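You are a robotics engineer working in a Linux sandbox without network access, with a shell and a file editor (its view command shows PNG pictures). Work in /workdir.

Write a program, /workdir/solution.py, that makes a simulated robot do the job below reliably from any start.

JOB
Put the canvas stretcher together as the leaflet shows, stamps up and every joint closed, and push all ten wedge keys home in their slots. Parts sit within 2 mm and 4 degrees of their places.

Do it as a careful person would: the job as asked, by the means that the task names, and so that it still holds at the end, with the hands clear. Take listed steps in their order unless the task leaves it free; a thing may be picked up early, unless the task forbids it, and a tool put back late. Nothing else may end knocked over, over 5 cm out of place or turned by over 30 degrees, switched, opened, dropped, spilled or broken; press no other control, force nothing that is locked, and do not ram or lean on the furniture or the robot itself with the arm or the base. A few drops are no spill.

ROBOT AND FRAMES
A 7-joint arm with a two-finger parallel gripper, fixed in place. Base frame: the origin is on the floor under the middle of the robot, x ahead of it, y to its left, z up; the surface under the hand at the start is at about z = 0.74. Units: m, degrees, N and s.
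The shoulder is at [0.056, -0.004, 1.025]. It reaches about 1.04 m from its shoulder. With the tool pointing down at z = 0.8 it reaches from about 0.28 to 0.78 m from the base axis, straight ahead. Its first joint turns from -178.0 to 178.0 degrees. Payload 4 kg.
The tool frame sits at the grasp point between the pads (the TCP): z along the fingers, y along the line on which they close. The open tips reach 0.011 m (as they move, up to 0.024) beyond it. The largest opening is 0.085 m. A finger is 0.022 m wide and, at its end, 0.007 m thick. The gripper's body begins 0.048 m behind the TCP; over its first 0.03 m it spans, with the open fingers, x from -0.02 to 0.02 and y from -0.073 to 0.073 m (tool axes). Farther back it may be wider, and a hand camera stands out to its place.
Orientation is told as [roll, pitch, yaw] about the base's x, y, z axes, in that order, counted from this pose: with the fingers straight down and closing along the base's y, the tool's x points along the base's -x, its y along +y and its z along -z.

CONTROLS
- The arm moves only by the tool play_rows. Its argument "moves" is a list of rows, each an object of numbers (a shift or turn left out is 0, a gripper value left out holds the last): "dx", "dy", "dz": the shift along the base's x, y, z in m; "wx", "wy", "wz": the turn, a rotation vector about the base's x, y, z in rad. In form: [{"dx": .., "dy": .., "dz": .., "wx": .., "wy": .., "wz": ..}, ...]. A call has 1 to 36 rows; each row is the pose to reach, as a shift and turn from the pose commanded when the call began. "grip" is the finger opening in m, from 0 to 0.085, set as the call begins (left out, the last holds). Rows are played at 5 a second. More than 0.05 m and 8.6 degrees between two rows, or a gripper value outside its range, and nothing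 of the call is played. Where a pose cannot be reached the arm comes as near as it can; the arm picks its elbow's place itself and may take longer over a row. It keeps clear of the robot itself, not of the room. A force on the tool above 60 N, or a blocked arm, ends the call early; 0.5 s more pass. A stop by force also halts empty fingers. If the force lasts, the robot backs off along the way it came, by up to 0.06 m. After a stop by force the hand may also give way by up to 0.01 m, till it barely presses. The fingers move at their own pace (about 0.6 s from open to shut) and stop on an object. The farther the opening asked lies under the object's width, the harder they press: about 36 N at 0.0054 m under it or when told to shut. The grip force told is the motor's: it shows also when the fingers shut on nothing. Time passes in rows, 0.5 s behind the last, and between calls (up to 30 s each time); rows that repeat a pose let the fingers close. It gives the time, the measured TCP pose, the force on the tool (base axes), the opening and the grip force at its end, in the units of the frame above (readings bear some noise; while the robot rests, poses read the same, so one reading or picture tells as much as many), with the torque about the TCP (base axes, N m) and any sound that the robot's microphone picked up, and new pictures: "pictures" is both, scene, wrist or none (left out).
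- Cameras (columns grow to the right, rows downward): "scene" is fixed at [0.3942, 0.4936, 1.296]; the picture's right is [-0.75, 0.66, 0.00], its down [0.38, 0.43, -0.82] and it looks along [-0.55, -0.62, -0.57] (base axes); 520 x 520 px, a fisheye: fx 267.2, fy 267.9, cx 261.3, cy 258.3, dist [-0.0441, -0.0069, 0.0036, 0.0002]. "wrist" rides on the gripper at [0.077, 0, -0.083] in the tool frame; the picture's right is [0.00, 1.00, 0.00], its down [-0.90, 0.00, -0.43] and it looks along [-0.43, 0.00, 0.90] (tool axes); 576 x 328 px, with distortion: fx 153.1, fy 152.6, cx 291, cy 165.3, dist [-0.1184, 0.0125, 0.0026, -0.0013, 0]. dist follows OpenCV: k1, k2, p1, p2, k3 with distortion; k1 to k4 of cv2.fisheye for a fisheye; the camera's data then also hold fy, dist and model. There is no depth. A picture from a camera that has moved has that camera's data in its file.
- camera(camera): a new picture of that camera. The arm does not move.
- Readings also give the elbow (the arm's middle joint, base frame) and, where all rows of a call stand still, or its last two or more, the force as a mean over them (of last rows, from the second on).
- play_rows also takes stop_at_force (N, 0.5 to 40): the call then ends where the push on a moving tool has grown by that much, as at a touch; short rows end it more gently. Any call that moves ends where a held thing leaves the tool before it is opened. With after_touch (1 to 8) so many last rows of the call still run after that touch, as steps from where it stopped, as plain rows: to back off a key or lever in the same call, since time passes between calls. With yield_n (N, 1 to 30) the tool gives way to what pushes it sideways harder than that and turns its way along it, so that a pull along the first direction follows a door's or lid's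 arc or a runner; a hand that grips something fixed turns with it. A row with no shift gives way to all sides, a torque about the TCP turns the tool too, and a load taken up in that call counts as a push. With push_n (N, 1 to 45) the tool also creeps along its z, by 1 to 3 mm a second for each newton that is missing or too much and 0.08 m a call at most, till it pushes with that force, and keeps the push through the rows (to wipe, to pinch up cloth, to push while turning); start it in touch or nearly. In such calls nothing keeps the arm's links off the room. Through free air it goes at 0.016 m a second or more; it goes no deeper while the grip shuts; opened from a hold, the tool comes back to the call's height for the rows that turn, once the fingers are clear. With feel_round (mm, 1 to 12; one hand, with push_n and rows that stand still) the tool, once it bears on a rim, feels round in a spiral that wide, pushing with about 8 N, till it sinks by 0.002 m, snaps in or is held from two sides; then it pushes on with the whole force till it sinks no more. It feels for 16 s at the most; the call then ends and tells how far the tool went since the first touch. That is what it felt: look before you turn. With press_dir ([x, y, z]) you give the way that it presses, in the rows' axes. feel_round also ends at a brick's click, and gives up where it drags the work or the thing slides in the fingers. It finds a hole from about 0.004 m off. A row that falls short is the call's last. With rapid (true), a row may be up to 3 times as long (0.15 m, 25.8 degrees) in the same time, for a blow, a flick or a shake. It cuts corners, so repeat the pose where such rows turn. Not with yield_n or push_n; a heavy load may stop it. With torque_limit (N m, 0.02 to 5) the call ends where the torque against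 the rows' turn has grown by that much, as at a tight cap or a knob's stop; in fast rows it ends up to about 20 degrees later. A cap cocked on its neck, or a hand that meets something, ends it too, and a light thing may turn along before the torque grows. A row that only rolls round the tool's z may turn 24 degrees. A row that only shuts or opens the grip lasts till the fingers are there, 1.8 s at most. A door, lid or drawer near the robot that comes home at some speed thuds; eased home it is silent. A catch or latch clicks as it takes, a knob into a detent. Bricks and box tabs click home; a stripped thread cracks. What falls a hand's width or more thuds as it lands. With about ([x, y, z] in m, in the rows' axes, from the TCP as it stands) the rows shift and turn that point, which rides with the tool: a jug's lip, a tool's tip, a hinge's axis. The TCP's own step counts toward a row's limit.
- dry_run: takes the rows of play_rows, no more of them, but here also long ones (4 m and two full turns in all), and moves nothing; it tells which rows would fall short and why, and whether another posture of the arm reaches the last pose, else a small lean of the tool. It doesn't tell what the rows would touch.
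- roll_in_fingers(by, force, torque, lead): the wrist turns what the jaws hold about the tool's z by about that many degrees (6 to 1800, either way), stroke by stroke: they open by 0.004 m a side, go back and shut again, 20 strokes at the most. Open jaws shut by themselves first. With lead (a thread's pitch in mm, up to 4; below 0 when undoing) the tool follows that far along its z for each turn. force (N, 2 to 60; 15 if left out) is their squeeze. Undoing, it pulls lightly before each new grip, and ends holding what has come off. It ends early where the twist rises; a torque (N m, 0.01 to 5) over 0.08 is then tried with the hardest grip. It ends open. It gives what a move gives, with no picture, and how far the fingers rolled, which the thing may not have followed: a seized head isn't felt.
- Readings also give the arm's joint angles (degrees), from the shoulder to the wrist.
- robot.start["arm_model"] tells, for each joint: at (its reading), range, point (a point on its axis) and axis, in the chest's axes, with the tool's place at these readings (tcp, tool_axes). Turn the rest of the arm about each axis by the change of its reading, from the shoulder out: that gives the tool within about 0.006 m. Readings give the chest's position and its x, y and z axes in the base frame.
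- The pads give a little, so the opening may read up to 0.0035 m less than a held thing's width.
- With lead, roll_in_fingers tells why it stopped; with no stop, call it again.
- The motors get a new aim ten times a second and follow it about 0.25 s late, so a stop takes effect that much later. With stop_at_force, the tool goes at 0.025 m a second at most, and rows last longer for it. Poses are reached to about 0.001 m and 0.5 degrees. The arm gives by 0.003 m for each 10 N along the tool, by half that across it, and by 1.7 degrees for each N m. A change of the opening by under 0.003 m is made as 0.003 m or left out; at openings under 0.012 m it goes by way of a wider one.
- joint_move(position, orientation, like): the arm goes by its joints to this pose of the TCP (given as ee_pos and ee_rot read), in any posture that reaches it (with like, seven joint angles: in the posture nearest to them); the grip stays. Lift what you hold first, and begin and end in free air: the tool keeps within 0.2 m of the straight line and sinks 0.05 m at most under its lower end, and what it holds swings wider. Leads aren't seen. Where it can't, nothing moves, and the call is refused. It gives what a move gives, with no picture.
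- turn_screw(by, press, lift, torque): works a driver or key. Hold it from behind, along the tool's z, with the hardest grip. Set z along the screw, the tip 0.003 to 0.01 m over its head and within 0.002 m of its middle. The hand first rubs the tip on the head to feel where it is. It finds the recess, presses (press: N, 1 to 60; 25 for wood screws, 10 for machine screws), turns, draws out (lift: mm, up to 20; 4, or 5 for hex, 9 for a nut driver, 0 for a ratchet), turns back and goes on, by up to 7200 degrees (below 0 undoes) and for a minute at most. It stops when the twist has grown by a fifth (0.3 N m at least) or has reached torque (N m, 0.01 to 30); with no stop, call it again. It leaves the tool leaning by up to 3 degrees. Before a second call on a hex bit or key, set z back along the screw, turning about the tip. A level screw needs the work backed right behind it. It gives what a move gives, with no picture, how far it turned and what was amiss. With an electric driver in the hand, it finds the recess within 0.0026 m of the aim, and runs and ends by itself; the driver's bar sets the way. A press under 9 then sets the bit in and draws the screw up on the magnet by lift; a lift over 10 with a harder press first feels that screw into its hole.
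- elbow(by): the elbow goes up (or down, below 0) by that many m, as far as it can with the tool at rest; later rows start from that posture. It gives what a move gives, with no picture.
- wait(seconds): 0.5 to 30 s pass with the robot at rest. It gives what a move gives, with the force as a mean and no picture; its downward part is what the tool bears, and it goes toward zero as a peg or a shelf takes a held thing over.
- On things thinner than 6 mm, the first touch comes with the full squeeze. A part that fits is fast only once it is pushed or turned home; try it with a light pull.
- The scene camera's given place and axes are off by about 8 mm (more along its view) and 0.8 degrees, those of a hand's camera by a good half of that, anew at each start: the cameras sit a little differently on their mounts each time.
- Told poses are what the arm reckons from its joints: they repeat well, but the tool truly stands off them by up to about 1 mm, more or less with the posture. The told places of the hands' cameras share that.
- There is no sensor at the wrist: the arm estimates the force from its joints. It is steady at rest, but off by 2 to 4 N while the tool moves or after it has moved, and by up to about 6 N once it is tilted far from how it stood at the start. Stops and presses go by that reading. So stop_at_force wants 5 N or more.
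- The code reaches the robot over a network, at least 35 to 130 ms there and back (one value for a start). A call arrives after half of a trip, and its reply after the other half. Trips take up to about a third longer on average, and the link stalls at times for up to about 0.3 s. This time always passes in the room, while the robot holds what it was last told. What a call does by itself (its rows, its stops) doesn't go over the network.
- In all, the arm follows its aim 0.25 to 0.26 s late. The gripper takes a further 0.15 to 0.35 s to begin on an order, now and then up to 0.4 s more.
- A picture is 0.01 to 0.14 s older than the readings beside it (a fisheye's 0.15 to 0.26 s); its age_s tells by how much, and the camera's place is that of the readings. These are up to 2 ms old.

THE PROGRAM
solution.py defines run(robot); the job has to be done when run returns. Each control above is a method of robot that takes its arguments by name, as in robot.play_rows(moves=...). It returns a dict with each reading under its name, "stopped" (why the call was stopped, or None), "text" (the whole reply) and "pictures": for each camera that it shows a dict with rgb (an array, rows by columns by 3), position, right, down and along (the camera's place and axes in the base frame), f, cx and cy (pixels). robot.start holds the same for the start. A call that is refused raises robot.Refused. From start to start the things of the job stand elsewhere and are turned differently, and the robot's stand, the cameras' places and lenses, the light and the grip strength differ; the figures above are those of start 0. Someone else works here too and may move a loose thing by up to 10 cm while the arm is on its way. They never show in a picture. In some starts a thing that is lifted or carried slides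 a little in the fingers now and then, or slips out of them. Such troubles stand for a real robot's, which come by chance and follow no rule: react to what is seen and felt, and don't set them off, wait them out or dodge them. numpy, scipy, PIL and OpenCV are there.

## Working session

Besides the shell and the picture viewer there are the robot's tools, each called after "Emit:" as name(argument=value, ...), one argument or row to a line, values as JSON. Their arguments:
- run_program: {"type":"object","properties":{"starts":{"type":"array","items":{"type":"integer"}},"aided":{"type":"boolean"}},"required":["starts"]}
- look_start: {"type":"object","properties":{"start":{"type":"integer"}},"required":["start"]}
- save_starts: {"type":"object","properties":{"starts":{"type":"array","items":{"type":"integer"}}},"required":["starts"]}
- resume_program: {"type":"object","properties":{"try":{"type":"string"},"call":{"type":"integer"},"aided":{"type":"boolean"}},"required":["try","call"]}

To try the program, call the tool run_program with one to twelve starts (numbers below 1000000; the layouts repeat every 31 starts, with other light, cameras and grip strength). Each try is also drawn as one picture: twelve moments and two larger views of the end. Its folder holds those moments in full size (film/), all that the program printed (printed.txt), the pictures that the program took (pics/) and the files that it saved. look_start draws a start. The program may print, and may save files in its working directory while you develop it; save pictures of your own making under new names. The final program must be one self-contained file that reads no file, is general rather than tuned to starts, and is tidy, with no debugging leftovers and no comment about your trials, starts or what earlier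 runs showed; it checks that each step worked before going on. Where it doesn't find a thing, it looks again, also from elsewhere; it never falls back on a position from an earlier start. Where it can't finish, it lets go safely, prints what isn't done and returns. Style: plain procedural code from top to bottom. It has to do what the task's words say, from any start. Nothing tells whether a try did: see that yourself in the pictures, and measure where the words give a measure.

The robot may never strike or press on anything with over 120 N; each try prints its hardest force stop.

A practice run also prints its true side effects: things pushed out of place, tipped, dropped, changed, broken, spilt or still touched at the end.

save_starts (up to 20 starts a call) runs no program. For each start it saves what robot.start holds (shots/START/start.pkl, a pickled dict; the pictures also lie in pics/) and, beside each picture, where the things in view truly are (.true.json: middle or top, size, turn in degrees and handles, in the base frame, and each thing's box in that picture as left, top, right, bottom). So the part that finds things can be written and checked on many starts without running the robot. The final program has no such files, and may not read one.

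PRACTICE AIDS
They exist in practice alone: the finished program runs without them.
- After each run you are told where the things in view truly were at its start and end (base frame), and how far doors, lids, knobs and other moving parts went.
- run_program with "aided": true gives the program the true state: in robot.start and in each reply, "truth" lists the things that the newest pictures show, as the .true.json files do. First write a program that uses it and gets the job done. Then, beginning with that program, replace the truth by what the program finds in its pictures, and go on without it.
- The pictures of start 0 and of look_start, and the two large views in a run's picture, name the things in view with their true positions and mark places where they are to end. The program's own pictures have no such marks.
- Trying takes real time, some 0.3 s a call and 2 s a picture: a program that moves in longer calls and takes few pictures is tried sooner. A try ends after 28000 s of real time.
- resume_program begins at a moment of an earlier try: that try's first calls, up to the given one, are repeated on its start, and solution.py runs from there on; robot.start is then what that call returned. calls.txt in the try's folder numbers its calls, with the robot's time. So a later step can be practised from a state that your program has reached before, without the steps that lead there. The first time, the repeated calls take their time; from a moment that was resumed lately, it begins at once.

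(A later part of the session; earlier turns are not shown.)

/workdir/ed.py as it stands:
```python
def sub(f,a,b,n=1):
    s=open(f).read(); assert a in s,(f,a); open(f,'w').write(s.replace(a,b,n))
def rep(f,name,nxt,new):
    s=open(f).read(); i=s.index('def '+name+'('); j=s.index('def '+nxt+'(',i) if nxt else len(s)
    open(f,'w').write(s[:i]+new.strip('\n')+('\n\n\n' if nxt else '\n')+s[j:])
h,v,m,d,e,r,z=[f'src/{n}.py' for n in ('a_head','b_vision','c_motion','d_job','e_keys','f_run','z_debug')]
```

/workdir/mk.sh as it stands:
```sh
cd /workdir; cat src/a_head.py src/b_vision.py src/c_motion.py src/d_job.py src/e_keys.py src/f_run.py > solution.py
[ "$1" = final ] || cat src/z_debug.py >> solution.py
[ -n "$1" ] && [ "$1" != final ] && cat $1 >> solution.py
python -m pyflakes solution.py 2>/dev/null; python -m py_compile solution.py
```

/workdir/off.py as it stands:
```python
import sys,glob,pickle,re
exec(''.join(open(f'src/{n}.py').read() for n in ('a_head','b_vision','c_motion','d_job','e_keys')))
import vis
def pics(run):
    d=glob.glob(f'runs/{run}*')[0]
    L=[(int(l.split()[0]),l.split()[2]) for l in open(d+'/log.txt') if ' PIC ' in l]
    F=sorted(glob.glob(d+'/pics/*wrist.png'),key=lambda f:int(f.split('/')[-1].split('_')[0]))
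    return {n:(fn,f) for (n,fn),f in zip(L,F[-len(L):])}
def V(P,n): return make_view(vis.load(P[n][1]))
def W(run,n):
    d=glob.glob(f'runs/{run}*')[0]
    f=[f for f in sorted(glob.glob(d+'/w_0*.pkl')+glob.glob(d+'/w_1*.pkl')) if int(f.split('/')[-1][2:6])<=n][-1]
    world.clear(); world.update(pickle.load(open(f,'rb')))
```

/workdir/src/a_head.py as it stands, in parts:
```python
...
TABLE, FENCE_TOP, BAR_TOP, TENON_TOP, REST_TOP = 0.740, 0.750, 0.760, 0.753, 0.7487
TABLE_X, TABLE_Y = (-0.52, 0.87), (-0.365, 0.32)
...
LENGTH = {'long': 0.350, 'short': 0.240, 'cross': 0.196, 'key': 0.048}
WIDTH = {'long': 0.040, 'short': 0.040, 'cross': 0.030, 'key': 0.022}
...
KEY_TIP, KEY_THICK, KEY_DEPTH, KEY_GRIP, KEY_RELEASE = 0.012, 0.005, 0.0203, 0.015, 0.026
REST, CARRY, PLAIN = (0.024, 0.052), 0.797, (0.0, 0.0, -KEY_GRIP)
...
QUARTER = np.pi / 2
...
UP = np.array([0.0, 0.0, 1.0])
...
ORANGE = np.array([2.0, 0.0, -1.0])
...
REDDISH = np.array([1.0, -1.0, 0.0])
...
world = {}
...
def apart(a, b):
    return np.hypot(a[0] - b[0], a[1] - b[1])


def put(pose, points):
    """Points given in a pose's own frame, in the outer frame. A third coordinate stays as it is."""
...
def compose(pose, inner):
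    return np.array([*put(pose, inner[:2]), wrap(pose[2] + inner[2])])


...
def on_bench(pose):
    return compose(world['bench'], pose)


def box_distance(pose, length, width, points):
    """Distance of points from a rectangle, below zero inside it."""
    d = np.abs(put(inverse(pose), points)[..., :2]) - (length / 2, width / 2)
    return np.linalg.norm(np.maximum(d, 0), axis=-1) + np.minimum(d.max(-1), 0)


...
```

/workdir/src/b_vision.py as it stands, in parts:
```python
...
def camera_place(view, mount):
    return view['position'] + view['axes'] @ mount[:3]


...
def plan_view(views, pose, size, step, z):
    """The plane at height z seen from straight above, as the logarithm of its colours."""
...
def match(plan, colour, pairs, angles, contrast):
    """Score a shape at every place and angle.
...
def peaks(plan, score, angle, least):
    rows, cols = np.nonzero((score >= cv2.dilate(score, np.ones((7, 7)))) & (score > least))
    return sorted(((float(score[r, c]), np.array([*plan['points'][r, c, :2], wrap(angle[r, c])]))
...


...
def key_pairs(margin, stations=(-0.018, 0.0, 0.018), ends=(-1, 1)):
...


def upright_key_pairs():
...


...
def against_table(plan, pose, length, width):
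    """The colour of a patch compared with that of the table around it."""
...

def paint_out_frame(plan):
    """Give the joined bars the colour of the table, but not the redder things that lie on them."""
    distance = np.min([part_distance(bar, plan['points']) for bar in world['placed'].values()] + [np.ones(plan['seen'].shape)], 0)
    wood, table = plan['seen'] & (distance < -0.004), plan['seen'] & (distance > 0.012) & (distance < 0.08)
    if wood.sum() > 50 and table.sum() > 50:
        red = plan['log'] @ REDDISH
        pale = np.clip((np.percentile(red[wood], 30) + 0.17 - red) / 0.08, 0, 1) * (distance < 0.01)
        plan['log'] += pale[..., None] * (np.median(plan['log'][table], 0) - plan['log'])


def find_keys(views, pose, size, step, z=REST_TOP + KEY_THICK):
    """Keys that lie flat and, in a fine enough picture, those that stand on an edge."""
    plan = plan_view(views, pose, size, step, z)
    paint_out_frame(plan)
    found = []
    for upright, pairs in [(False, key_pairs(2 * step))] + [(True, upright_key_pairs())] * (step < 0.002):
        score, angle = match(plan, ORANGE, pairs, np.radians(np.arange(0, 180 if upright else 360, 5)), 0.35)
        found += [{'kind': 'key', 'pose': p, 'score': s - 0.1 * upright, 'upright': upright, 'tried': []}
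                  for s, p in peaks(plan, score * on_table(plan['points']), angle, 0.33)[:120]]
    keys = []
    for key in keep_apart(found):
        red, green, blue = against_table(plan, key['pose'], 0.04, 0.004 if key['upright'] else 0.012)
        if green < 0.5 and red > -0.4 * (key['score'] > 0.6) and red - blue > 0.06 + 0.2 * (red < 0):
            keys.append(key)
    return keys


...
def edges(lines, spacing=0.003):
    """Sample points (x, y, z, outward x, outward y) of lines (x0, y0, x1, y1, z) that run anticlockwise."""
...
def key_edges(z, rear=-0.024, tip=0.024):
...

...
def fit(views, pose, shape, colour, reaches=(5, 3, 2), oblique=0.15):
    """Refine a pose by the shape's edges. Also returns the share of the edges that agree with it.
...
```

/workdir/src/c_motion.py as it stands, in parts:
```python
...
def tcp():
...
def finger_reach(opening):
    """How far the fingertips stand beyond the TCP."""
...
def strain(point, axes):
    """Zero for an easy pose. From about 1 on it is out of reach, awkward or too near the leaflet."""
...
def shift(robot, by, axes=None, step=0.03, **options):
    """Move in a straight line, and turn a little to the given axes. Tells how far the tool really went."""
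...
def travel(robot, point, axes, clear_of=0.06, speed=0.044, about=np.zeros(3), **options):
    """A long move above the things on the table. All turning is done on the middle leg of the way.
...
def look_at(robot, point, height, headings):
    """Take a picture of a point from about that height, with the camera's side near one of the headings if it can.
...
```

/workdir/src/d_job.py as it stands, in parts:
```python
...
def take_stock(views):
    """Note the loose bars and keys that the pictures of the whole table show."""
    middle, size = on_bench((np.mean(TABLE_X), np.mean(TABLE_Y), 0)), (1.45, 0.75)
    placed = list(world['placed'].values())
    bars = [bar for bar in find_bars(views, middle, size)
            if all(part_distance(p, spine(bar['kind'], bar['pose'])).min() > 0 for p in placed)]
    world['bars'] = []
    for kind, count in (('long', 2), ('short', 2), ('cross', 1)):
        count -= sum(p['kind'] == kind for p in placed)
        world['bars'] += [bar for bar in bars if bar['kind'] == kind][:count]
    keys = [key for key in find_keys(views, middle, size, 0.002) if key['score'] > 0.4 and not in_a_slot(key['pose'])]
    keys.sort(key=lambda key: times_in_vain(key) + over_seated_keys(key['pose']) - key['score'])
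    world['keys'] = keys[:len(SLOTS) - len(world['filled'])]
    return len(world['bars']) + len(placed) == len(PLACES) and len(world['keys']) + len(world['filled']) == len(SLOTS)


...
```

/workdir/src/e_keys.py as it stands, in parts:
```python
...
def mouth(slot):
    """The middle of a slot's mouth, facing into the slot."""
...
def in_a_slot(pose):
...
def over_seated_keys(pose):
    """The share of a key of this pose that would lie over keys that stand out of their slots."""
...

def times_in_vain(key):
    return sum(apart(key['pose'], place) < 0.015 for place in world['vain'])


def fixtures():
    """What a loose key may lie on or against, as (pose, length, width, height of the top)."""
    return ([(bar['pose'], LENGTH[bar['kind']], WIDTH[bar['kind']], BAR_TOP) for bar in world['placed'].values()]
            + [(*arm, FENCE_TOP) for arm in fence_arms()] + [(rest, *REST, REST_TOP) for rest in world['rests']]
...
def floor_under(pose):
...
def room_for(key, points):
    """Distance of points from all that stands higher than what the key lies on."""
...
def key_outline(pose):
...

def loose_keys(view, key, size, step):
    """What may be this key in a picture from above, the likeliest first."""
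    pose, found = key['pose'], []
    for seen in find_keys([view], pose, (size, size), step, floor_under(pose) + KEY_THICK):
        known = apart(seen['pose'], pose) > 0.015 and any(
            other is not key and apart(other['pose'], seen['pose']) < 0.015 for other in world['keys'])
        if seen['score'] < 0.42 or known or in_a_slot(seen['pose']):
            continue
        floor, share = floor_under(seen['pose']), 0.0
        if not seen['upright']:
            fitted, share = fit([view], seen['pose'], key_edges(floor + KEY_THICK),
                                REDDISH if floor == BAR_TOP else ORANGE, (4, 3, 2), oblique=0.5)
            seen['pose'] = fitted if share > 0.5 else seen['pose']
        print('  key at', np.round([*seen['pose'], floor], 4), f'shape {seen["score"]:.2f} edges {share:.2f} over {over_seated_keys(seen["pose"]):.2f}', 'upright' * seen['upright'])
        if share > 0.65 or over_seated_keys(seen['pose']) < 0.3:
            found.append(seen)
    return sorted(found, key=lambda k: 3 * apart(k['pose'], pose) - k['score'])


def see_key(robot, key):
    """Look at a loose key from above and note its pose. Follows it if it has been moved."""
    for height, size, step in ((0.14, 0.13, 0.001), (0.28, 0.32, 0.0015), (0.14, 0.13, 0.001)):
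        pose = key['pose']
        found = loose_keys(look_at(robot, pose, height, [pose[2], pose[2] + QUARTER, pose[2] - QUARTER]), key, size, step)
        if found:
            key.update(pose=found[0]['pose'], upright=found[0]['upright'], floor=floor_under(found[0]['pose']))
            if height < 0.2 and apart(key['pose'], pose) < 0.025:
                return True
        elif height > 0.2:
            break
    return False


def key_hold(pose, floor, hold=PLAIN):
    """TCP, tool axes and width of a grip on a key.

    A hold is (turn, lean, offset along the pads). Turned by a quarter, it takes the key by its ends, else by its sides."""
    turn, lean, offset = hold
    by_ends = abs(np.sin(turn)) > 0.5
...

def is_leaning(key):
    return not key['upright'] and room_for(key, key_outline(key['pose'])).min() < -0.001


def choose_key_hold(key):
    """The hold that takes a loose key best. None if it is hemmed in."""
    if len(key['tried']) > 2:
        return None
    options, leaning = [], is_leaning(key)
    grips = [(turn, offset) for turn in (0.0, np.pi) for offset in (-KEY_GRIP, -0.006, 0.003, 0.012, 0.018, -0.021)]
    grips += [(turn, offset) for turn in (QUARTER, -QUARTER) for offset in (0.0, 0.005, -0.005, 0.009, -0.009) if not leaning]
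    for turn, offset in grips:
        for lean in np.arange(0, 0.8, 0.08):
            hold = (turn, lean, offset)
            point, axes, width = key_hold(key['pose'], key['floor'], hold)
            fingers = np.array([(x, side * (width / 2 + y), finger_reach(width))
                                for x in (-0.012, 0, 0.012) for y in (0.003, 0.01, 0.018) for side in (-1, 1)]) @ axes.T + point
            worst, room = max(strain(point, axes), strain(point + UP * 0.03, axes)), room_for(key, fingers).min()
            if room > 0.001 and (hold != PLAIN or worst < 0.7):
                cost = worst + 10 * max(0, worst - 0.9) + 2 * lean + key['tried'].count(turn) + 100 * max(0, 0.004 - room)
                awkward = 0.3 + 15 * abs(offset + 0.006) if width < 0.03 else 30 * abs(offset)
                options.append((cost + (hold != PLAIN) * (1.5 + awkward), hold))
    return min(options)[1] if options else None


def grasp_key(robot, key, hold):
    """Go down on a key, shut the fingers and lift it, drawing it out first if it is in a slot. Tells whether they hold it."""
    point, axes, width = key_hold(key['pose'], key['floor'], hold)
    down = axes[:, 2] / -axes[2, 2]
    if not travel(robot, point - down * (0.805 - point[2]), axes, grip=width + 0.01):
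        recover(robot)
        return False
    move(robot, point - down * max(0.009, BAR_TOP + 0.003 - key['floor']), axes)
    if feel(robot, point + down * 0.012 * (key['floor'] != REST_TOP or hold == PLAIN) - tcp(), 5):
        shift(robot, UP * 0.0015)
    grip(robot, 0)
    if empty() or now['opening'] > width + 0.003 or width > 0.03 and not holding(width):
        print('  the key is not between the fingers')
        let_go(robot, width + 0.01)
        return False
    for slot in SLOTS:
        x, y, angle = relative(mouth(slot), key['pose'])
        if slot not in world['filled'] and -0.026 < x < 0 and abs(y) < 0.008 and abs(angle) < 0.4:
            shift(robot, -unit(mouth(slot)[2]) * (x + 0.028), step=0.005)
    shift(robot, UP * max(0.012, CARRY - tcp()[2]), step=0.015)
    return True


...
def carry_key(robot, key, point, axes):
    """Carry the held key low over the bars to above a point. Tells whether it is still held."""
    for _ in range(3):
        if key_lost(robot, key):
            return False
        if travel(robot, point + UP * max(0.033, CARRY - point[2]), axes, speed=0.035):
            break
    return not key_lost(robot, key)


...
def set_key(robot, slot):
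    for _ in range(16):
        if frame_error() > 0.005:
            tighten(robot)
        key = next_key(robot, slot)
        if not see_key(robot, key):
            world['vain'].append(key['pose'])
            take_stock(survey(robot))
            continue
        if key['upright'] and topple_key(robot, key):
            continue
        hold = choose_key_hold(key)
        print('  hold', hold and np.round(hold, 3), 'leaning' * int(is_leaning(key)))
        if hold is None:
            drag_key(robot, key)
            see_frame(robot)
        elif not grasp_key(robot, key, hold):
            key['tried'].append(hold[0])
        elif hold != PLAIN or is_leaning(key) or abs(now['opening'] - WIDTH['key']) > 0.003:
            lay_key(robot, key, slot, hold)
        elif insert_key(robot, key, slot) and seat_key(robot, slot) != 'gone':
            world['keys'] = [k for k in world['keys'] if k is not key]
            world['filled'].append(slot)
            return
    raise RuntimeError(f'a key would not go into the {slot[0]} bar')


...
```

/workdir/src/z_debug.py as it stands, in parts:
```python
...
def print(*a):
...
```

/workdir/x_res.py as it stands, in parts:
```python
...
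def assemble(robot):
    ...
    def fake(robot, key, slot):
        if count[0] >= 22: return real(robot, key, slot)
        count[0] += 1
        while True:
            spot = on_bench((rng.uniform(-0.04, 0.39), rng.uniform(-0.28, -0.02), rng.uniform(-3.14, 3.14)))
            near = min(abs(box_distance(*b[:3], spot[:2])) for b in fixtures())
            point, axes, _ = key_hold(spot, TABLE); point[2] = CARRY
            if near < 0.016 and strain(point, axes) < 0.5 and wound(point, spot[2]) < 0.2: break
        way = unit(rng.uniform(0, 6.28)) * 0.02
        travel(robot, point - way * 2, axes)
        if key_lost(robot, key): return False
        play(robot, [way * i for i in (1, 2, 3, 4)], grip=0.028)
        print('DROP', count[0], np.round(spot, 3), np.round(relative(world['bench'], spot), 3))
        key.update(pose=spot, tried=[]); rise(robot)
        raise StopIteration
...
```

```bash
cd /workdir && cat > dl.py <<'E'
import sys,re,glob,numpy as np
d=glob.glob(f'runs/{sys.argv[1]}*')[0]
L=open(d+'/log.txt').read().split('\n'); out=[]; want=None
for l in L:
    if l.startswith('##'):
        t=re.sub(r' +',' ',l[3:])
        if 'DROP' in t:
            want=np.array(re.findall(r'\[([^\]]*)\]',t)[1].split(),float); t='\n'+t.split(' [')[0]+' b['+re.findall(r'\[([^\]]*)\]',t)[2]+']'
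        if re.search(r'\] far \[|swing|in the hand|mm in,|hold \[ ?0. +0. +-0.015\] $|pinched',t): continue
        m=re.search(r'key (\S+) mm short of home, \S+ mm aside, (\S+) deg',t)
        if m and float(m[1])<1.0 and abs(float(m[2]))<2.5: continue
        m=re.search(r'(\[\d+\]) key at \[(.*)\] shape (\S+) edges (\S+) over (\S+)(.*)',t)
        if m:
            p=np.array(m[2].split(),float); t=f'{m[1]} K({p[0]*1000:.0f},{p[1]*1000:.0f},{np.degrees(p[2]):.0f},z{p[3]*1000-740:.0f}) {m[3]}/{m[4]}'+(f'/o{m[5]}' if float(m[5]) else '')+m[6].rstrip()
        out.append(t[:110])
    elif l.startswith('   T') and want is not None:
        c=[(np.hypot(eval(p)[0]-want[0],eval(p)[1]-want[1]),eval(p),rest) for k,p,rest in re.findall(r'([a-z])\[([^\]]*)\](\S*)',l) if k=='w']
        c=[x for x in c if not (x[2].endswith('/0') and x[1][2] in(0.746,0.753))and x[0]<0.12]
        if c:
            _,p,rest=min(c); out.append(f'TRUE({p[0]*1000:.0f},{p[1]*1000:.0f},{int(rest.split("/")[0])+90},z{p[2]*1000-740:.0f},tilt{rest.split("/")[1]})')
        want=None
print(' | '.join(out))
E
python dl.py 024 | cut -c1-1500
```

```text
[3] K(56,-715,36,z9) 0.94/1.00 | [3] hold [-1.571 0.08 0. ]  | [16] K(371,-294,45,z0) 0.92/1.00 | 
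[24] DROP 1 b[ 0.316 -0.174 0.311] | TRUE(161,-413,232,z22,tilt0) | [27] K(162,-413,-130,z20) 0.86/0.43 | 
[35] DROP 2 b[ 0.299 -0.201 -0.292] | TRUE(190,-368,135,z6,tilt2) | [38] K(150,-405,-143,z20) 0.81/0.58 | [40] K(149,-406,-145,z20) 0.77/0.47 | [42] K(150,-406,-143,z20) 0.85/0.60 | 
[50] DROP 3 b[ 0.283 -0.207 -0.093] | TRUE(190,-368,135,z6,tilt2) | [53] K(163,-358,-140,z20) 0.81/0.75 | 
[62] DROP 4 b[ 0.079 -0.238 2.951] | TRUE(335,-192,38,z22,tilt0) | [65] K(334,-193,38,z20) 0.77/0.92 | [67] K(335,-192,38,z20) 0.77/0.73 | [69] K(335,-192,38,z20) 0.71/0.80 | 
[77] DROP 5 b[ 0.01 -0.118 1.738] | TRUE(475,-187,134,z2,tilt180) | [80] K(470,-196,135,z0) 0.62/0.00 upright | [82] K(476,-188,-45,z0) 0.88/0.98 | [84] K(474,-188,-46,z0) 0.93/1.00 | [84] hold [-1.571 0. 0. ]  | [98] K(371,-294,-45,z0) 0.92/0.99 | 
[106] DROP 6 b[ 0.321 -0.148 0.068] | TRUE(208,-409,54,z17,tilt143) | [109] K(206,-410,80,z0) 0.74/0.00/o0.04 upright | [109] hold None  | [109] drawing the key into the open | [117] K(204,-411,-118,z0) 0.76/0.69 | [119] K(208,-411,65,z0) 0.69/0.00 upright | [121] K(208,-410,-113,z0) 0.89/0.64 | [121] hold None leaning | [121] drawing the key into the open | [129] K(205,-412,-117,z0) 0.60/0.71 | [131] K(208,-412,-112,z0) 0.70/0.65 | [133] K(209,-410,-111,z0) 0.88/0.56 | [133] hold None leaning | [133] drawing the key into the open | [141] K(204,-412,-117,z0) 0.56/0.72 | [143] K(208,-410,75,z0) 0.68/0.00 upright | [145] K(207,-412,-111,z0) 0.85/0.53 | [145] hold None leaning | [145] drawing the key into the open | [153] K(205,-412,-116,z0) 0.82/0.71 | [155] K(204,-390,130,z9) 0.70/0.52/o0.56 | [155] K(335,-425,160,z9) 0.43/0.00/o0.74 upright | [197] K(795,-120,-116,z9) 0.94/1.00 | [197] hold [1.571 0.16 0. ]  | [210] K(374,-295,-105,z0) 0.93/1.00 | 
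[218] DROP 7 b[ 0.024 -0.067 1.151] | TRUE(457,-247,-75,z22,tilt0) | [221] K(457,-247,-76,z20) 0.96/0.57 | [223] K(458,-246,-77,z20) 0.87/0.55 | [225] K(457,-246,-75,z20) 0.94/0.48 | 
[233] DROP 8 b[-0.005 -0.058 2.269] | TRUE(488,-231,10,z12,tilt4) | [236] K(486,-229,9,z0) 0.93/0.91 | [238] K(488,-231,10,z0) 0.94/0.99 | [240] K(487,-232,10,z0) 0.96/0.91 | [240] hold None leaning | [240] drawing the key into the open | [248] K(488,-230,9,z0) 0.93/0.91 | [250] K(491,-228,8,z0) 0.91/0.98 | [252] K(490,-229,6,z0) 0.96/0.96 | [252] hold [0. 0.56 0.018] leaning | [257] the key is not between the fingers | [262] K(490,-218,19,z0) 0.96/0.97 | [262] hold [3.142 0. 0.018] leaning | [277] K(370,-296,47,z0) 0.92/1.00 | 
[285] DROP 9 b[ 0.163 -0.209 -3.095] | TRUE(273,-264,49,z22,tilt0) | [288] K(273,-264,50,z20) 0.85/0.62 | 
[296] DROP 10 b[ 0.053 -0.114 1.916] | TRUE(377,-261,-42,z2,tilt0) | [299] K(377,-261,-42,z0) 0.94/1.00 | [301] K(378,-261,-42,z0) 0.88/1.00 | [303] K(377,-261,-43,z0) 0.92/1.00 | 
[311] DROP 11 b[ 0.025 -0.155 2.479] | TRUE(410,-224,7,z22,tilt0) | [314] K(411,-225,10,z20) 0.87/0.35 | 
[322] DROP 12 b[ 0.355 -0.065 2.421] | TRUE(219,-512,45,z15,tilt32) | [325] K(220,-509,49,z0) 0.79/0.78 | [325] hold [ 0. 0. -0.015] leaning | [339] K(371,-296,42,z0) 0.92/1.00 | 
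[348] DROP 13 b[ 0.257 -0.234 -0.652] | TRUE(189,-368,133,z6,tilt2) | [351] K(151,-294,60,z0) 0.63/0.00 upright | [353] K(149,-286,-114,z0) 0.83/1.00 | [355] K(149,-287,-113,z0) 0.91/1.00 | 
[364] DROP 14 b[ 0.073 -0.17 -2.475] | TRUE(372,-227,-66,z7,tilt146) | [367] K(372,-229,115,z0) 0.77/0.00/o0.07 upright | [367] hold None  | [367] drawing the key into the open | [376] K(377,-231,122,z0) 0.53/0.98 | [378] K(376,-230,121,z0) 0.70/0.89 | [380] K(376,-230,122,z0) 0.82/0.98 | [380] hold None  | [380] drawing the key into the open | [389] K(387,-268,122,z0) 0.94/1.00 | [396] stopped: stopped in row 13: the held thing left the tool; the commanded pose is now the measured one | [396] the key has slipped out | [399] K(389,-296,33,z0) 0.90/1.00 | 
[407] DROP 16 b[-0.009 -0.213 1.652] | TRUE(388,-130,170,z2,tilt180) | [410] K(388,-131,-10,z0) 0.94/1.00 | [410] hold [-1.571 0. 0.005]  | [424] K(371,-294,-16,z0) 0.94/1.00 | 
[432] DROP 17 b[ 0.321 -0.091 -0.848] | TRUE(263,-472,51,z8,tilt90) | [435] K(263,-474,140,z0) 0.63/0.00 upright | [437] K(208,-393,122,z9) 0.71/0.56/o0.41 | [457] K(86,-757,36,z9) 0.91/1.00 | [457] hold [-1.571 0.24 0. ]  | [470] K(369,-298,-14,z0) 0.94/1.00 | 
[478] DROP 18 b[ 0.208 -0.027 1.725] | TRUE(342,-431,-43,z6,tilt2) | [481] K(335,-416,105,z9) 0.63/0.00/o0.70 upright | [483] K(265,-469,140,z0) 0.59/0.00/o0.15 upright | [483] K(335,-413,-75,z9) 0.55/0.32/o0.63 | [485] K(266,-474,140,z0) 0.71/0.00 upright | [485] hold None  | [485] drawing the key into the open | [493] K(259,-471,140,z0) 0.53/0.00 upright | [495] K(203,-390,115,z0) 0.71/0.54/o0.52 | [495] K(335,-411,105,z9) 0.48/0.35/o0.59 | [537] K(333,-415,105,z9) 0.58/0.00/o0.67 upright | [539] K(335,-411,-75,z9) 0.52/0.29/o0.59 | [581] K(117,-799,36,z9) 0.87/1.00 | [581] hold [-1.571 0.4 0. ]  |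 [594] K(370,-299,-14,z0) 0.92/0.99 | 
[602] DROP 19 b[ 0.324 -0.248 1.467] | TRUE(125,-349,227,z2,tilt180) | [605] K(125,-350,47,z0) 0.87/1.00 | [605] hold [-1.571 0. 0.005]  | [619] K(356,-280,45,z0) 0.95/1.00 | 
[627] DROP 20 b[ 0.129 -0.22 2.143] | TRUE(296,-262,135,z6,tilt2) | [632] K(330,-275,25,z0) 0.69/0.00/o0.07 upright | [634] K(335,-278,25,z0) 0.74/0.00 upright | [634] hold [0. 0. 0.012]  | [648] K(352,-284,48,z0) 0.93/1.00 | 
[657] DROP 21 b[ 0.184 -0.2 -0.656] | TRUE(247,-295,7,z22,tilt180) | [660] K(248,-296,-173,z20) 0.81/0.77 | 
[668] DROP 22 b[ 0.047 -0.023 1.622] | TRUE(448,-325,-43,z6,tilt2) | [673] key 0.2 mm short of home, 0.3 mm aside, 2.8 degrees | [724] key 0.4 mm short of home, 0.4 mm aside, -2.9 degrees | [758] key 7 | [764] K(509,-363,-45,z0) 0.83/0.83 | [766] K(508,-361,-45,z10) 0.90/0.83 | [766] hold [3.142 0. 0.018] leaning | [782] K(357,-282,-134,z0) 0.95/1.00 | [814] key 8 | [819] K(363,-226,10,z16) 0.48/0.00/o1.00 upright | [839] K(360,-225,10,z16) 0.53/0.00/o1.00 upright | [841] K(358,-223,-180,z16) 0.50/0.35/o1.00 | [863] K(359,-224,-175,z16) 0.69/0.35/o1.00 | [885] K(358,-223,-180,z16) 0.63/0.39/o1.00 | [885] K(206,-391,129,z0) 0.43/0.62/o0.44 | [905] K(334,-414,105,z9) 0.54/0.00/o0.63 upright | [907] K(330,-412,110,z9) 0.49/0.34/o0.59 | [927] K(360,-225,10,z16) 0.56/0.00/o1.00 upright | [929] K(361,-224,15,z16) 0.46/0.42/o1.00 | [971] K(214,-412,-98,z0) 0.93/0.85 | [971] hold None leaning | [971] drawing the key into the open | [979] K(219,-409,-89,z0) 0.83/0.98 | [981] K(219,-409,-89,z0) 0.66/0.93 | [983] K(219,-408,-90,z0) 0.89/1.00 | [983] hold None  | [983] drawing the key into the open | [992] K(257,-408,-90,z0) 0.90/1.00 | [1022] key 9 | [1025] K(265,-473,140,z0) 0.64/0.00 upright | [1025] hold None  | [1025] drawing the key into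 the open | [1033] K(266,-462,156,z0) 0.77/0.92/o0.33 | [1035] K(264,-462,157,z0) 0.70/0.98/o0.26 | [1037] K(264,-461,157,z0) 0.71/0.97/o0.30 | [1037] hold None leaning | [1037] drawing the key into the open | [1045] K(258,-444,158,z0) 0.93/0.98 | [
```

```bash
cd /workdir && python dl.py 024 | tail -1 | cut -c1450-5000; python - <<'E'
from off import *
P=pics('024'); ims=[]
for n in (109,121,153,155,367,435,481,483,485,819,841,1025):
    im=cv2.imread(P[n][1])[25:165,221:361]; im=cv2.resize(im,None,fx=2.8,fy=2.8,interpolation=cv2.INTER_CUBIC); cv2.putText(im,str(n),(5,20),0,0.7,(0,255,255),2); ims.append(im)
cv2.imwrite('v/w.png',np.vstack([np.hstack(ims[i:i+4]) for i in range(0,len(ims),4)]))
E
```

```text
 the open | [1045] K(258,-444,158,z0) 0.93/0.98 | [1047] K(257,-444,157,z0) 0.88/0.98 | [1049] K(258,-444,158,z0) 0.94/0.90 | [1049] hold [-1.571 0.32 -0.009]  | [1055] the key is not between the fingers | [1061] K(254,-442,159,z0) 0.89/1.00 | [1061] hold [-1.571 0.32 -0.009]  | [1077] K(371,-294,-45,z0) 0.94/1.00 | [1124] key 10 | [1127] K(332,-413,105,z9) 0.61/0.00/o0.63 upright | [1129] K(281,-470,0,z16) 0.68/0.31/o1.00 | [1129] K(441,-309,-85,z16) 0.63/0.38/o1.00 | [1129] K(331,-413,105,z9) 0.49/0.37/o0.63 | [1149] K(441,-307,90,z16) 0.49/0.00/o1.00 upright | [1151] K(442,-308,-85,z16) 0.58/0.42/o1.00 | [1151] K(338,-405,105,z0) 0.51/0.31/o0.41 | [1151] K(363,-228,30,z16) 0.47/0.00/o0.93 upright | [1171] K(440,-304,85,z16) 0.48/0.00/o1.00 upright | [1173] K(442,-306,-85,z16) 0.59/0.39/o1.00 | [1173] K(337,-407,110,z0) 0.52/0.27/o0.41 | [1173] K(363,-227,25,z16) 0.49/0.00/o1.00 upright | [1193] K(359,-224,5,z16) 0.59/0.00/o1.00 upright | [1195] K(440,-306,-85,z16) 0.57/0.40/o0.96 | [1195] K(359,-222,-175,z16) 0.47/0.39/o1.00 | [1215] K(278,-470,5,z16) 0.52/0.00/o1.00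 upright | [1217] K(331,-415,100,z9) 0.57/0.00/o0.67 upright | [1217] K(280,-471,-5,z16) 0.55/0.32/o1.00 | [1239] K(361,-225,15,z16) 0.63/0.40/o1.00 | [1239] K(442,-308,-90,z16) 0.61/0.28/o1.00 | [1259] K(441,-307,90,z16) 0.49/0.00/o1.00 upright | [1261] K(441,-304,80,z16) 0.61/0.37/o1.00 | [1261] K(337,-407,110,z0) 0.53/0.22/o0.41 | [1261] K(364,-227,15,z16) 0.48/0.00/o0.96 upright | [1281] K(332,-413,105,z9) 0.62/0.00/o0.63 upright | [1283] K(280,-470,0,z16) 0.72/0.28/o1.00 | [1283] K(441,-310,-85,z16) 0.62/0.35/o1.00 | [1283] K(332,-412,-75,z9) 0.55/0.33/o0.63 | [1303] K(358,-224,5,z16) 0.56/0.00/o1.00 upright | [1305] K(440,-306,-85,z16) 0.54/0.42/o0.96 | [1305] K(334,-403,110,z0) 0.52/0.32/o0.37 | [1305] K(360,-226,20,z16) 0.50/0.44/o1.00 | [1325] K(279,-471,0,z16) 0.49/0.00/o1.00 upright | [1327] K(278,-471,-5,z16) 0.57/0.30/o1.00 | [1327] K(328,-415,110,z9) 0.54/0.40/o0.63 | [1347] K(440,-305,85,z16) 0.50/0.00/o1.00 upright | [1349] K(442,-307,-85,z16) 0.60/0.42/o1.00 | [1349] K(335,-408,105,z0) 0.51/0.36/o0.48 | [1349] K(363,-228,35,z16) 0.48/0.00/o0.89 upright | [1371] K(441,-306,80,z16) 0.58/0.40/o1.00 | [1371] K(360,-224,15,z16) 0.58/0.42/o1.00 | [1371] K(332,-409,105,z9) 0.57/0.46/o0.56 | [1393] K(349,-227,175,z9) 0.42/0.45/o0.89 | [1413] K(334,-414,105,z9) 0.63/0.00/o0.63 upright | [1415] K(280,-470,-5,z16) 0.68/0.28/o1.00 | [1415] K(441,-309,-90,z16) 0.63/0.40/o1.00 | [1415] K(330,-413,110,z9) 0.54/0.44/o0.63 | [1435] K(359,-224,5,z16) 0.55/0.00/o1.00 upright | [1437] K(440,-306,-80,z16) 0.52/0.38/o0.96 | [1437] K(360,-222,-175,z16) 0.45/0.38/o1.00 | [1457] K(277,-470,5,z16) 0.48/0.00/o1.00 upright | [1459] K(330,-412,113,z9) 0.61/0.53/o0.59 | [1459] K(280,-471,-10,z16) 0.60/0.32/o1.00 | [1477] not done: a key would not go into the right bar; 5 of 5 bars are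 joined and 9 of 10 keys are in
```

View /workdir/v/w.png

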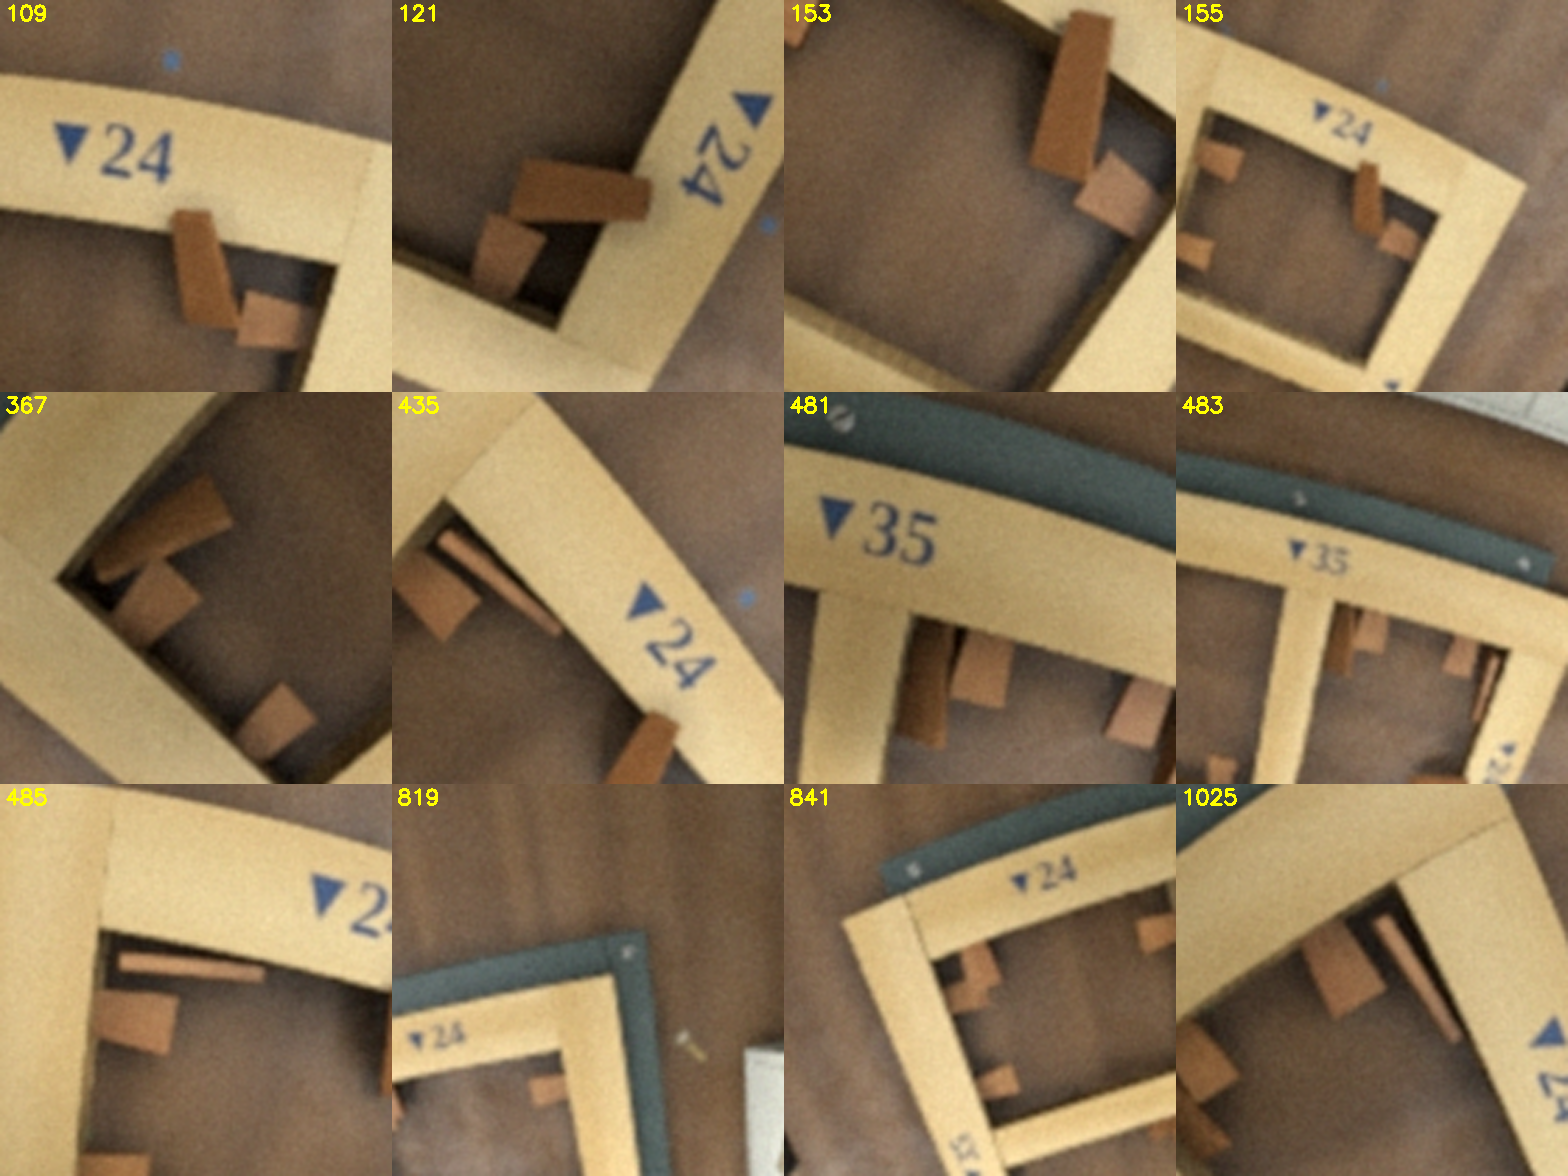

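```bash
cd /workdir && python - <<'E'
from ed import *
sub(v,'''def paint_out_frame(plan):
    """Give the joined bars the colour of the table, but not the redder things that lie on them."""
''','''def paint_out_frame(plan, eye, slots):
    """Give the joined bars and the keys in these slots the colour of the table, but not the redder things on the bars."""
''')
sub(v,'''        plan['log'] += pale[..., None]''','''        out = LENGTH['key'] - KEY_DEPTH
        for slot in slots:
            there = eye + (plan['points'] - eye) * (TABLE + slot[2] + KEY_THICK / 2 - eye[2]) / (plan['points'][0, 0, 2] - eye[2])
            pale[box_distance(compose(mouth(slot), (-out / 2, 0, 0)), out, WIDTH['key'] - 0.002, there) < 0.0035] = 1
        plan['log'] += pale[..., None]''')
sub(v,"def find_keys(views, pose, size, step, z=REST_TOP + KEY_THICK):","def find_keys(views, pose, size, step, z, ignored_slots):")
sub(v,"    paint_out_frame(plan)\n","    paint_out_frame(plan, views[-1]['position'], ignored_slots)\n")
sub(d,'''    keys = [key for key in find_keys(views, middle, size, 0.002) if key['score'] > 0.4 and not in_a_slot(key['pose'])]
    keys.sort(key=lambda key: times_in_vain(key) + over_seated_keys(key['pose']) - key['score'])
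''','''    keys = [key for key in find_keys(views, middle, size, 0.002, REST_TOP + KEY_THICK, world['filled']) if key['score'] > 0.4]
    keys.sort(key=lambda key: times_in_vain(key) - key['score'])
''')
rep(e,'over_seated_keys','times_in_vain','')
s=open(e).read().replace('\n\n\n\n\n\ndef times','\n\n\ndef times'); open(e,'w').write(s)
rep(e,'loose_keys','key_hold','''
def loose_keys(view, key, size, step):
    """What may be this key in a picture from above, the likeliest first. One on top of seated keys must show its edges."""
    pose, found = key['pose'], []
    for ignored, least in ((world['filled'], 0.0), ([], 0.65)):
        for seen in find_keys([view], pose, (size, size), step, floor_under(pose) + KEY_THICK, ignored):
            known = apart(seen['pose'], pose) > 0.015 and any(
                other is not key and apart(other['pose'], seen['pose']) < 0.015 for other in world['keys'])
            if seen['score'] < 0.42 or known or least and in_a_slot(seen['pose']):
                continue
            floor, share = floor_under(seen['pose']), 0.0
            if not seen['upright']:
                fitted, share = fit([view], seen['pose'], key_edges(floor + KEY_THICK),
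                                    REDDISH if floor == BAR_TOP else ORANGE, (4, 3, 2), oblique=0.5)
                seen['pose'] = fitted if share > 0.5 else seen['pose']
            if share >= least:
                print('  key at', np.round([*seen['pose'], floor], 4), f'shape {seen["score"]:.2f} edges {share:.2f} over {least:.2f}', 'upright' * seen['upright'])
                found.append(seen)
        if found:
            break
    return sorted(found, key=lambda k: 3 * apart(k['pose'], pose) - k['score'])


def see_key(robot, key):
    """Look at a loose key from above and note its pose. Follows it if it has been moved."""
    close = True
    for _ in range(5):
        pose, (height, size, step) = key['pose'], (0.14, 0.14, 0.001) if close else (0.28, 0.32, 0.0015)
        found = loose_keys(look_at(robot, pose, height, [pose[2], pose[2] + QUARTER, pose[2] - QUARTER]), key, size, step)
        if found:
            key.update(pose=found[0]['pose'], upright=found[0]['upright'], floor=floor_under(found[0]['pose']))
            if close and apart(key['pose'], pose) < 0.025:
                return True
        elif not close:
            break
        close = bool(found)
    return False
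''')
rep(e,'choose_key_hold','grasp_key','''
def key_holds(key, grips):
    """The holds, among those of these turns and offsets, that leave room for the fingers, each with its cost."""
    options = []
    for turn, offset in grips:
        for lean in np.arange(0, 0.8, 0.08):
            hold = (turn, lean, offset)
            point, axes, width = key_hold(key['pose'], key['floor'], hold)
            fingers = np.array([(x, side * (width / 2 + y), finger_reach(width))
                                for x in (-0.012, 0, 0.012) for y in (0.003, 0.01, 0.018) for side in (-1, 1)]) @ axes.T + point
            worst, room = max(strain(point, axes), strain(point + UP * 0.03, axes)), room_for(key, fingers).min()
            if room > 0.001 and (hold != PLAIN or worst < 0.7):
                cost = worst + 10 * max(0, worst - 0.9) + 2 * lean + key['tried'].count(turn) + 100 * max(0, 0.004 - room)
                awkward = 0.3 + 15 * abs(offset + 0.006) if width < 0.03 else 30 * abs(offset)
                options.append((cost + (hold != PLAIN) * (1.5 + awkward), hold))
    return options


def choose_key_hold(key):
    """The hold that takes a loose key best, if need be by an end that rests on something. None if it is hemmed in."""
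    if len(key['tried']) > 2:
        return None
    grips = [(turn, offset) for turn in (0.0, np.pi) for offset in (-KEY_GRIP, -0.006, 0.003, 0.012, 0.018, -0.021)]
    if not key['leaning']:
        grips += [(turn, offset) for turn in (QUARTER, -QUARTER) for offset in (0.0, 0.005, -0.005, 0.009, -0.009)]
    options = key_holds(key, grips)
    floor, end = max((floor_under(put(key['pose'], (end * 0.019, 0))), end) for end in (-1, 1))
    if not options and floor > key['floor']:
        key.update(floor=floor, leaning=True)
        options = key_holds(key, [(0.0, end * 0.016), (np.pi, end * 0.016)])
    return min(options)[1] if options else None
''')
rep(e,'is_leaning','key_holds','')
s=open(e).read().replace('\n\n\n\n\n\ndef key_holds','\n\n\ndef key_holds'); open(e,'w').write(s)
sub(e,"""floor=floor_under(found[0]['pose']))
""","""floor=floor_under(found[0]['pose']))
            key['leaning'] = not key['upright'] and room_for(key, key_outline(key['pose'])).min() < -0.001
""")
sub(e,"int(is_leaning(key))","int(key['leaning'])")
sub(e,"or is_leaning(key) or","or key['leaning'] or")
sub(e,"    shift(robot, UP * max(0.012, CARRY - tcp()[2]), step=0.015)\n","    shift(robot, UP * (0.035 if key['leaning'] else max(0.012, CARRY - tcp()[2])), step=0.015)\n")
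sub(e,"if travel(robot, point + UP * max(0.033, CARRY - point[2]), axes, speed=0.035):","if travel(robot, np.array([*point[:2], max(point[2] + 0.033, CARRY, tcp()[2])]), axes, speed=0.035):")
E
bash mk.sh; cat > tk3.py <<'E'
from off import *
import off,time
run='024'; P=pics(run)
for n in (109,121,153,155,367,435,437,481,483,485,819,841,863,1127,1129,1149,1151,1193,1195,1215,1217):
    W(run,n); v=V(P,n); cp=camera_place(v,world['mount'])
    c=cp+v['axes']@[0,-0.43,0.9]*(cp[2]-0.755)/-(v['axes']@[0,-0.43,0.9])[2]
    key={'pose':np.array([*c[:2],0]),'tried':[]}; world['keys']=[key]
    print(n); f=loose_keys(v,key,*((.14,.001) if cp[2]<1 else (.32,.0015)))
    if f and cp[2]<1:
        key.update(f[0]); key['floor']=floor_under(key['pose']); key['leaning']=not key['upright'] and room_for(key, key_outline(key['pose'])).min() < -0.001
        print('     hold',choose_key_hold(key),key['floor'])
W(run,1130); world['vain']=[]
ns=[n for n in P if 'survey' in P[n][0] and n>1130][:9]
print([(round(k['score'],2),k['pose'].round(3)) for k in find_keys([V(P,n) for n in ns],on_bench((np.mean(TABLE_X), np.mean(TABLE_Y), 0)), (1.45, 0.75),0.002,0.7537,world['filled'])])
E
python tk3.py | tr '\n' ' ' | sed 's/  */ /g; s/ \([0-9][0-9]*\) key/\n\1 key/g'
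```

```text
109 key at [ 0.2063 -0.4112 1.309 0.74 ] shape 0.73 edges 0.00 over 0.00 upright hold (0.0, np.float64(0.0), -0.016) 0.76
121 key at [ 0.2075 -0.4105 -1.9769 0.74 ] shape 0.85 edges 0.64 over 0.00 hold (0.0, np.float64(0.0), 0.016) 0.76
153 key at [ 0.2047 -0.4116 -2.0241 0.74 ] shape 0.83 edges 0.71 over 0.00 hold (0.0, np.float64(0.0), 0.016) 0.76
155 key at [ 0.2078 -0.4123 1.2217 0.74 ] shape 0.73 edges 0.00 over 0.00 upright
367 key at [ 0.3713 -0.23 2.0944 0.74 ] shape 0.74 edges 0.00 over 0.00 upright hold None 0.74
435 key at [ 0.2626 -0.4738 2.4435 0.74 ] shape 0.61 edges 0.00 over 0.00 upright hold None 0.74
437 key at [ 0.208 -0.4111 -1.9479 0.74 ] shape 0.76 edges 0.69 over 0.00 481
483 key at [ 0.2169 -0.4094 1.309 0.74 ] shape 0.56 edges 0.00 over 0.00 upright key at [ 0.2649 -0.4694 2.4435 0.74 ] shape 0.53 edges 0.00 over 0.00 upright
485 key at [ 0.2644 -0.474 2.4435 0.74 ] shape 0.69 edges 0.00 over 0.00 upright hold None 0.74 819 841 863 1127
1129 key at [ 0.3366 -0.4024 2.5307 0.74 ] shape 0.44 edges 0.00 over 0.00 upright 1149
1151 key at [ 0.3402 -0.3977 2.5307 0.74 ] shape 0.45 edges 0.00 over 0.00 upright 1193 1195 1215 1217 [(0.4, array([ 0.518, -0.299, 2.007]))] 
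```

```bash
cd /workdir && cat > tk4.py <<'E'
from off import *
run='024'; P=pics(run); ims=[]
for n in (481,1127,1129,435):
    W(run,n); v=V(P,n); cp=camera_place(v,world['mount'])
    c=cp+v['axes']@[0,-0.43,0.9]*(cp[2]-0.755)/-(v['axes']@[0,-0.43,0.9])[2]
    pose=np.array([*c[:2],0]); step=0.001 if cp[2]<1 else 0.0015
    plan=plan_view([v],pose,(0.14,0.14),step,floor_under(pose)+0.005); raw=plan['log'].copy(); paint_out_frame(plan,v['position'],world['filled'])
    for up,pairs in ((0,key_pairs(2*step)),(1,upright_key_pairs())):
        sc,an=match(plan,ORANGE,pairs,np.radians(np.arange(0,360,5)),0.35)
        print(n,up,floor_under(pose),[(round(s,2),p.round(3).tolist(),against_table(plan,p,0.04,0.004).round(2).tolist()) for s,p in peaks(plan,sc,an,0.25)[:1]])
    f=plan['log']@ORANGE; g=np.clip((f-np.median(f))*120+100,0,255)
    ims.append(np.vstack([cv2.resize(np.clip(x,0,255).astype(np.uint8),(350,350)) for x in (np.exp(plan['log'])-6,np.dstack([g]*3))]))
cv2.imwrite('v/w.png',np.hstack(ims)[...,::-1])
E
python tk4.py
```

```text
481 0 0.76 [(0.28, [0.402, -0.436, 0.611], [0.0, 0.0, 0.0])]
481 1 0.76 [(0.58, [0.337, -0.407, 2.443], [-0.04, -0.21, -0.55])]
1127 0 0.749 [(0.26, [0.337, -0.409, 2.269], [0.0, 0.0, 0.0])]
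1127 1 0.749 [(0.68, [0.334, -0.403, -0.611], [-0.03, -0.19, -0.46])]
1129 0 0.749 [(0.33, [0.341, -0.404, -0.698], [-0.09, -0.25, -0.51])]
1129 1 0.749 [(0.53, [0.337, -0.402, 2.531], [-0.03, -0.18, -0.45])]
435 0 0.76 [(0.27, [0.213, -0.412, -1.833], [0.19, 0.02, -0.2])]
435 1 0.76 [(0.71, [0.263, -0.474, 2.443], [0.26, 0.18, 0.14])]
```

View /workdir/v/w.png

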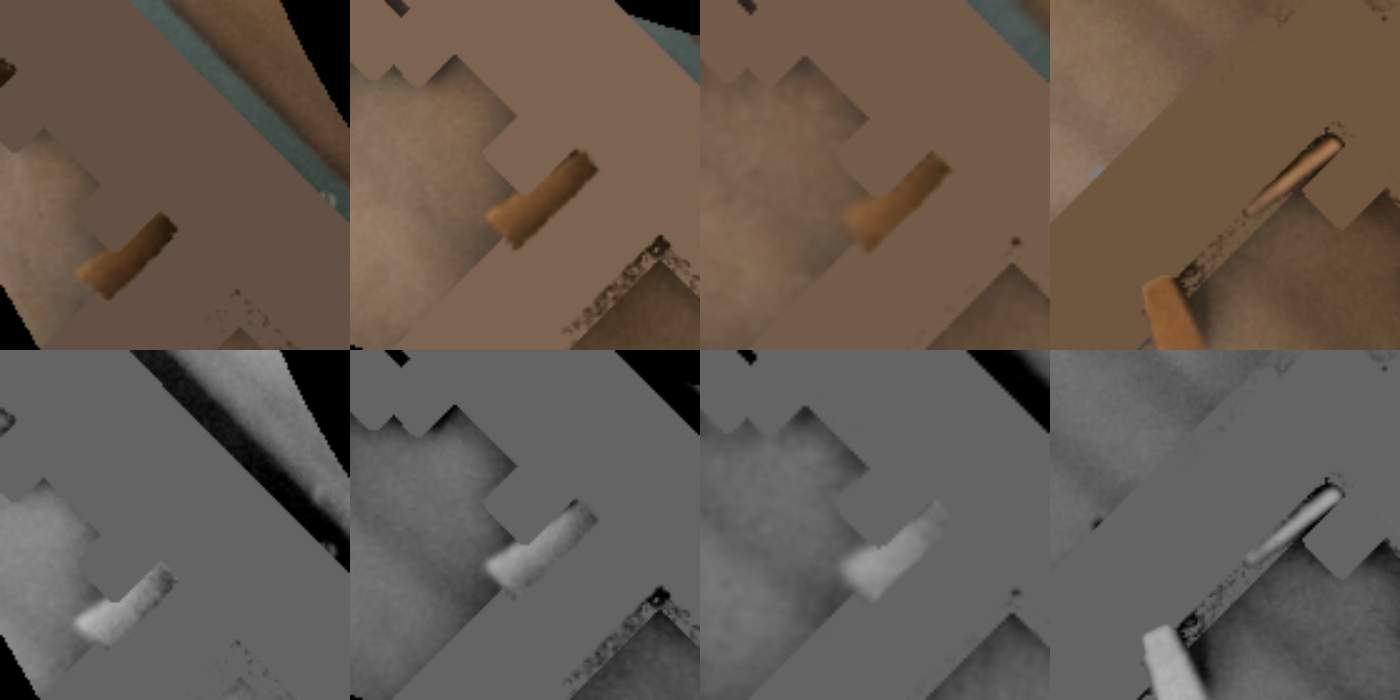

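```bash
cd /workdir && python - <<'E'
from ed import *
sub(v,"red > -0.4 * (key['score'] > 0.6) and red - blue > 0.06 + 0.2 * (red < 0)","red > -0.4 and red - blue > 0.06 + 0.22 * (red < 0)")
E
cat > tk5.py <<'E'
from off import *
import off,time
off.print=lambda *a:None
for run in sys.argv[1:]:
    P=pics(run); out=[]; d=glob.glob(f'runs/{run}*')[0]
    T={}; last=None
    for l in open(d+'/log.txt'):
        if l[0].isdigit(): n=int(l.split()[0])
        if l.startswith('   T'): T[n]=[eval(p) for k,p,rest in re.findall(r'([a-z])\[([^\]]*)\](\S*)',l) if k=='w']
    for n in P:
        if not ('see_key' in P[n][0] or 'see_frame' in P[n][0]) or n not in T or not T[n]: continue
        try: W(run,n)
        except IndexError: continue
        v=V(P,n); cp=camera_place(v,world['mount'])
        c=cp+v['axes']@[0,-0.43,0.9]*(cp[2]-0.755)/-(v['axes']@[0,-0.43,0.9])[2]
        key={'pose':np.array([*c[:2],0]),'tried':[]}; world['keys']=[key]
        f=loose_keys(v,key,*((.14,.001) if cp[2]<1 else (.32,.0015)))
        for k in f:
            e=min(apart(k['pose'],t) for t in T[n])
            if e>0.008 or in_a_slot(k['pose']): out.append(f"{n}{'cm'[int(cp[2]>1)]}:{k['score']:.2f}{'U'*k['upright']}({k['pose'][0]:.3f},{k['pose'][1]:.3f})e{e*1000:.0f}")
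    print(run,' '.join(out))
E
(python tk5.py 024 & python tk5.py 023_start11 023_start2 023_start9 & python tk5.py 022_start3 022_start4 023_start8 & wait) | cut -c1-1500; nproc
```

```text
022_start3 
022_start4 
023_start8 
023_start11 943m:0.47(0.397,-0.440)e22 945c:0.60U(0.425,-0.455)e10 952c:0.42(0.396,-0.441)e20 954m:0.52(0.397,-0.439)e21 956c:0.58(0.399,-0.442)e23 965m:0.47(0.398,-0.438)e24
023_start2 
023_start9 
024 80c:0.72U(0.471,-0.194)e8 491m:0.45U(0.334,-0.399)e8 1031m:0.44U(0.333,-0.398)e9 1327m:0.49U(0.333,-0.406)e8 1459m:0.43U(0.331,-0.405)e10
2
```

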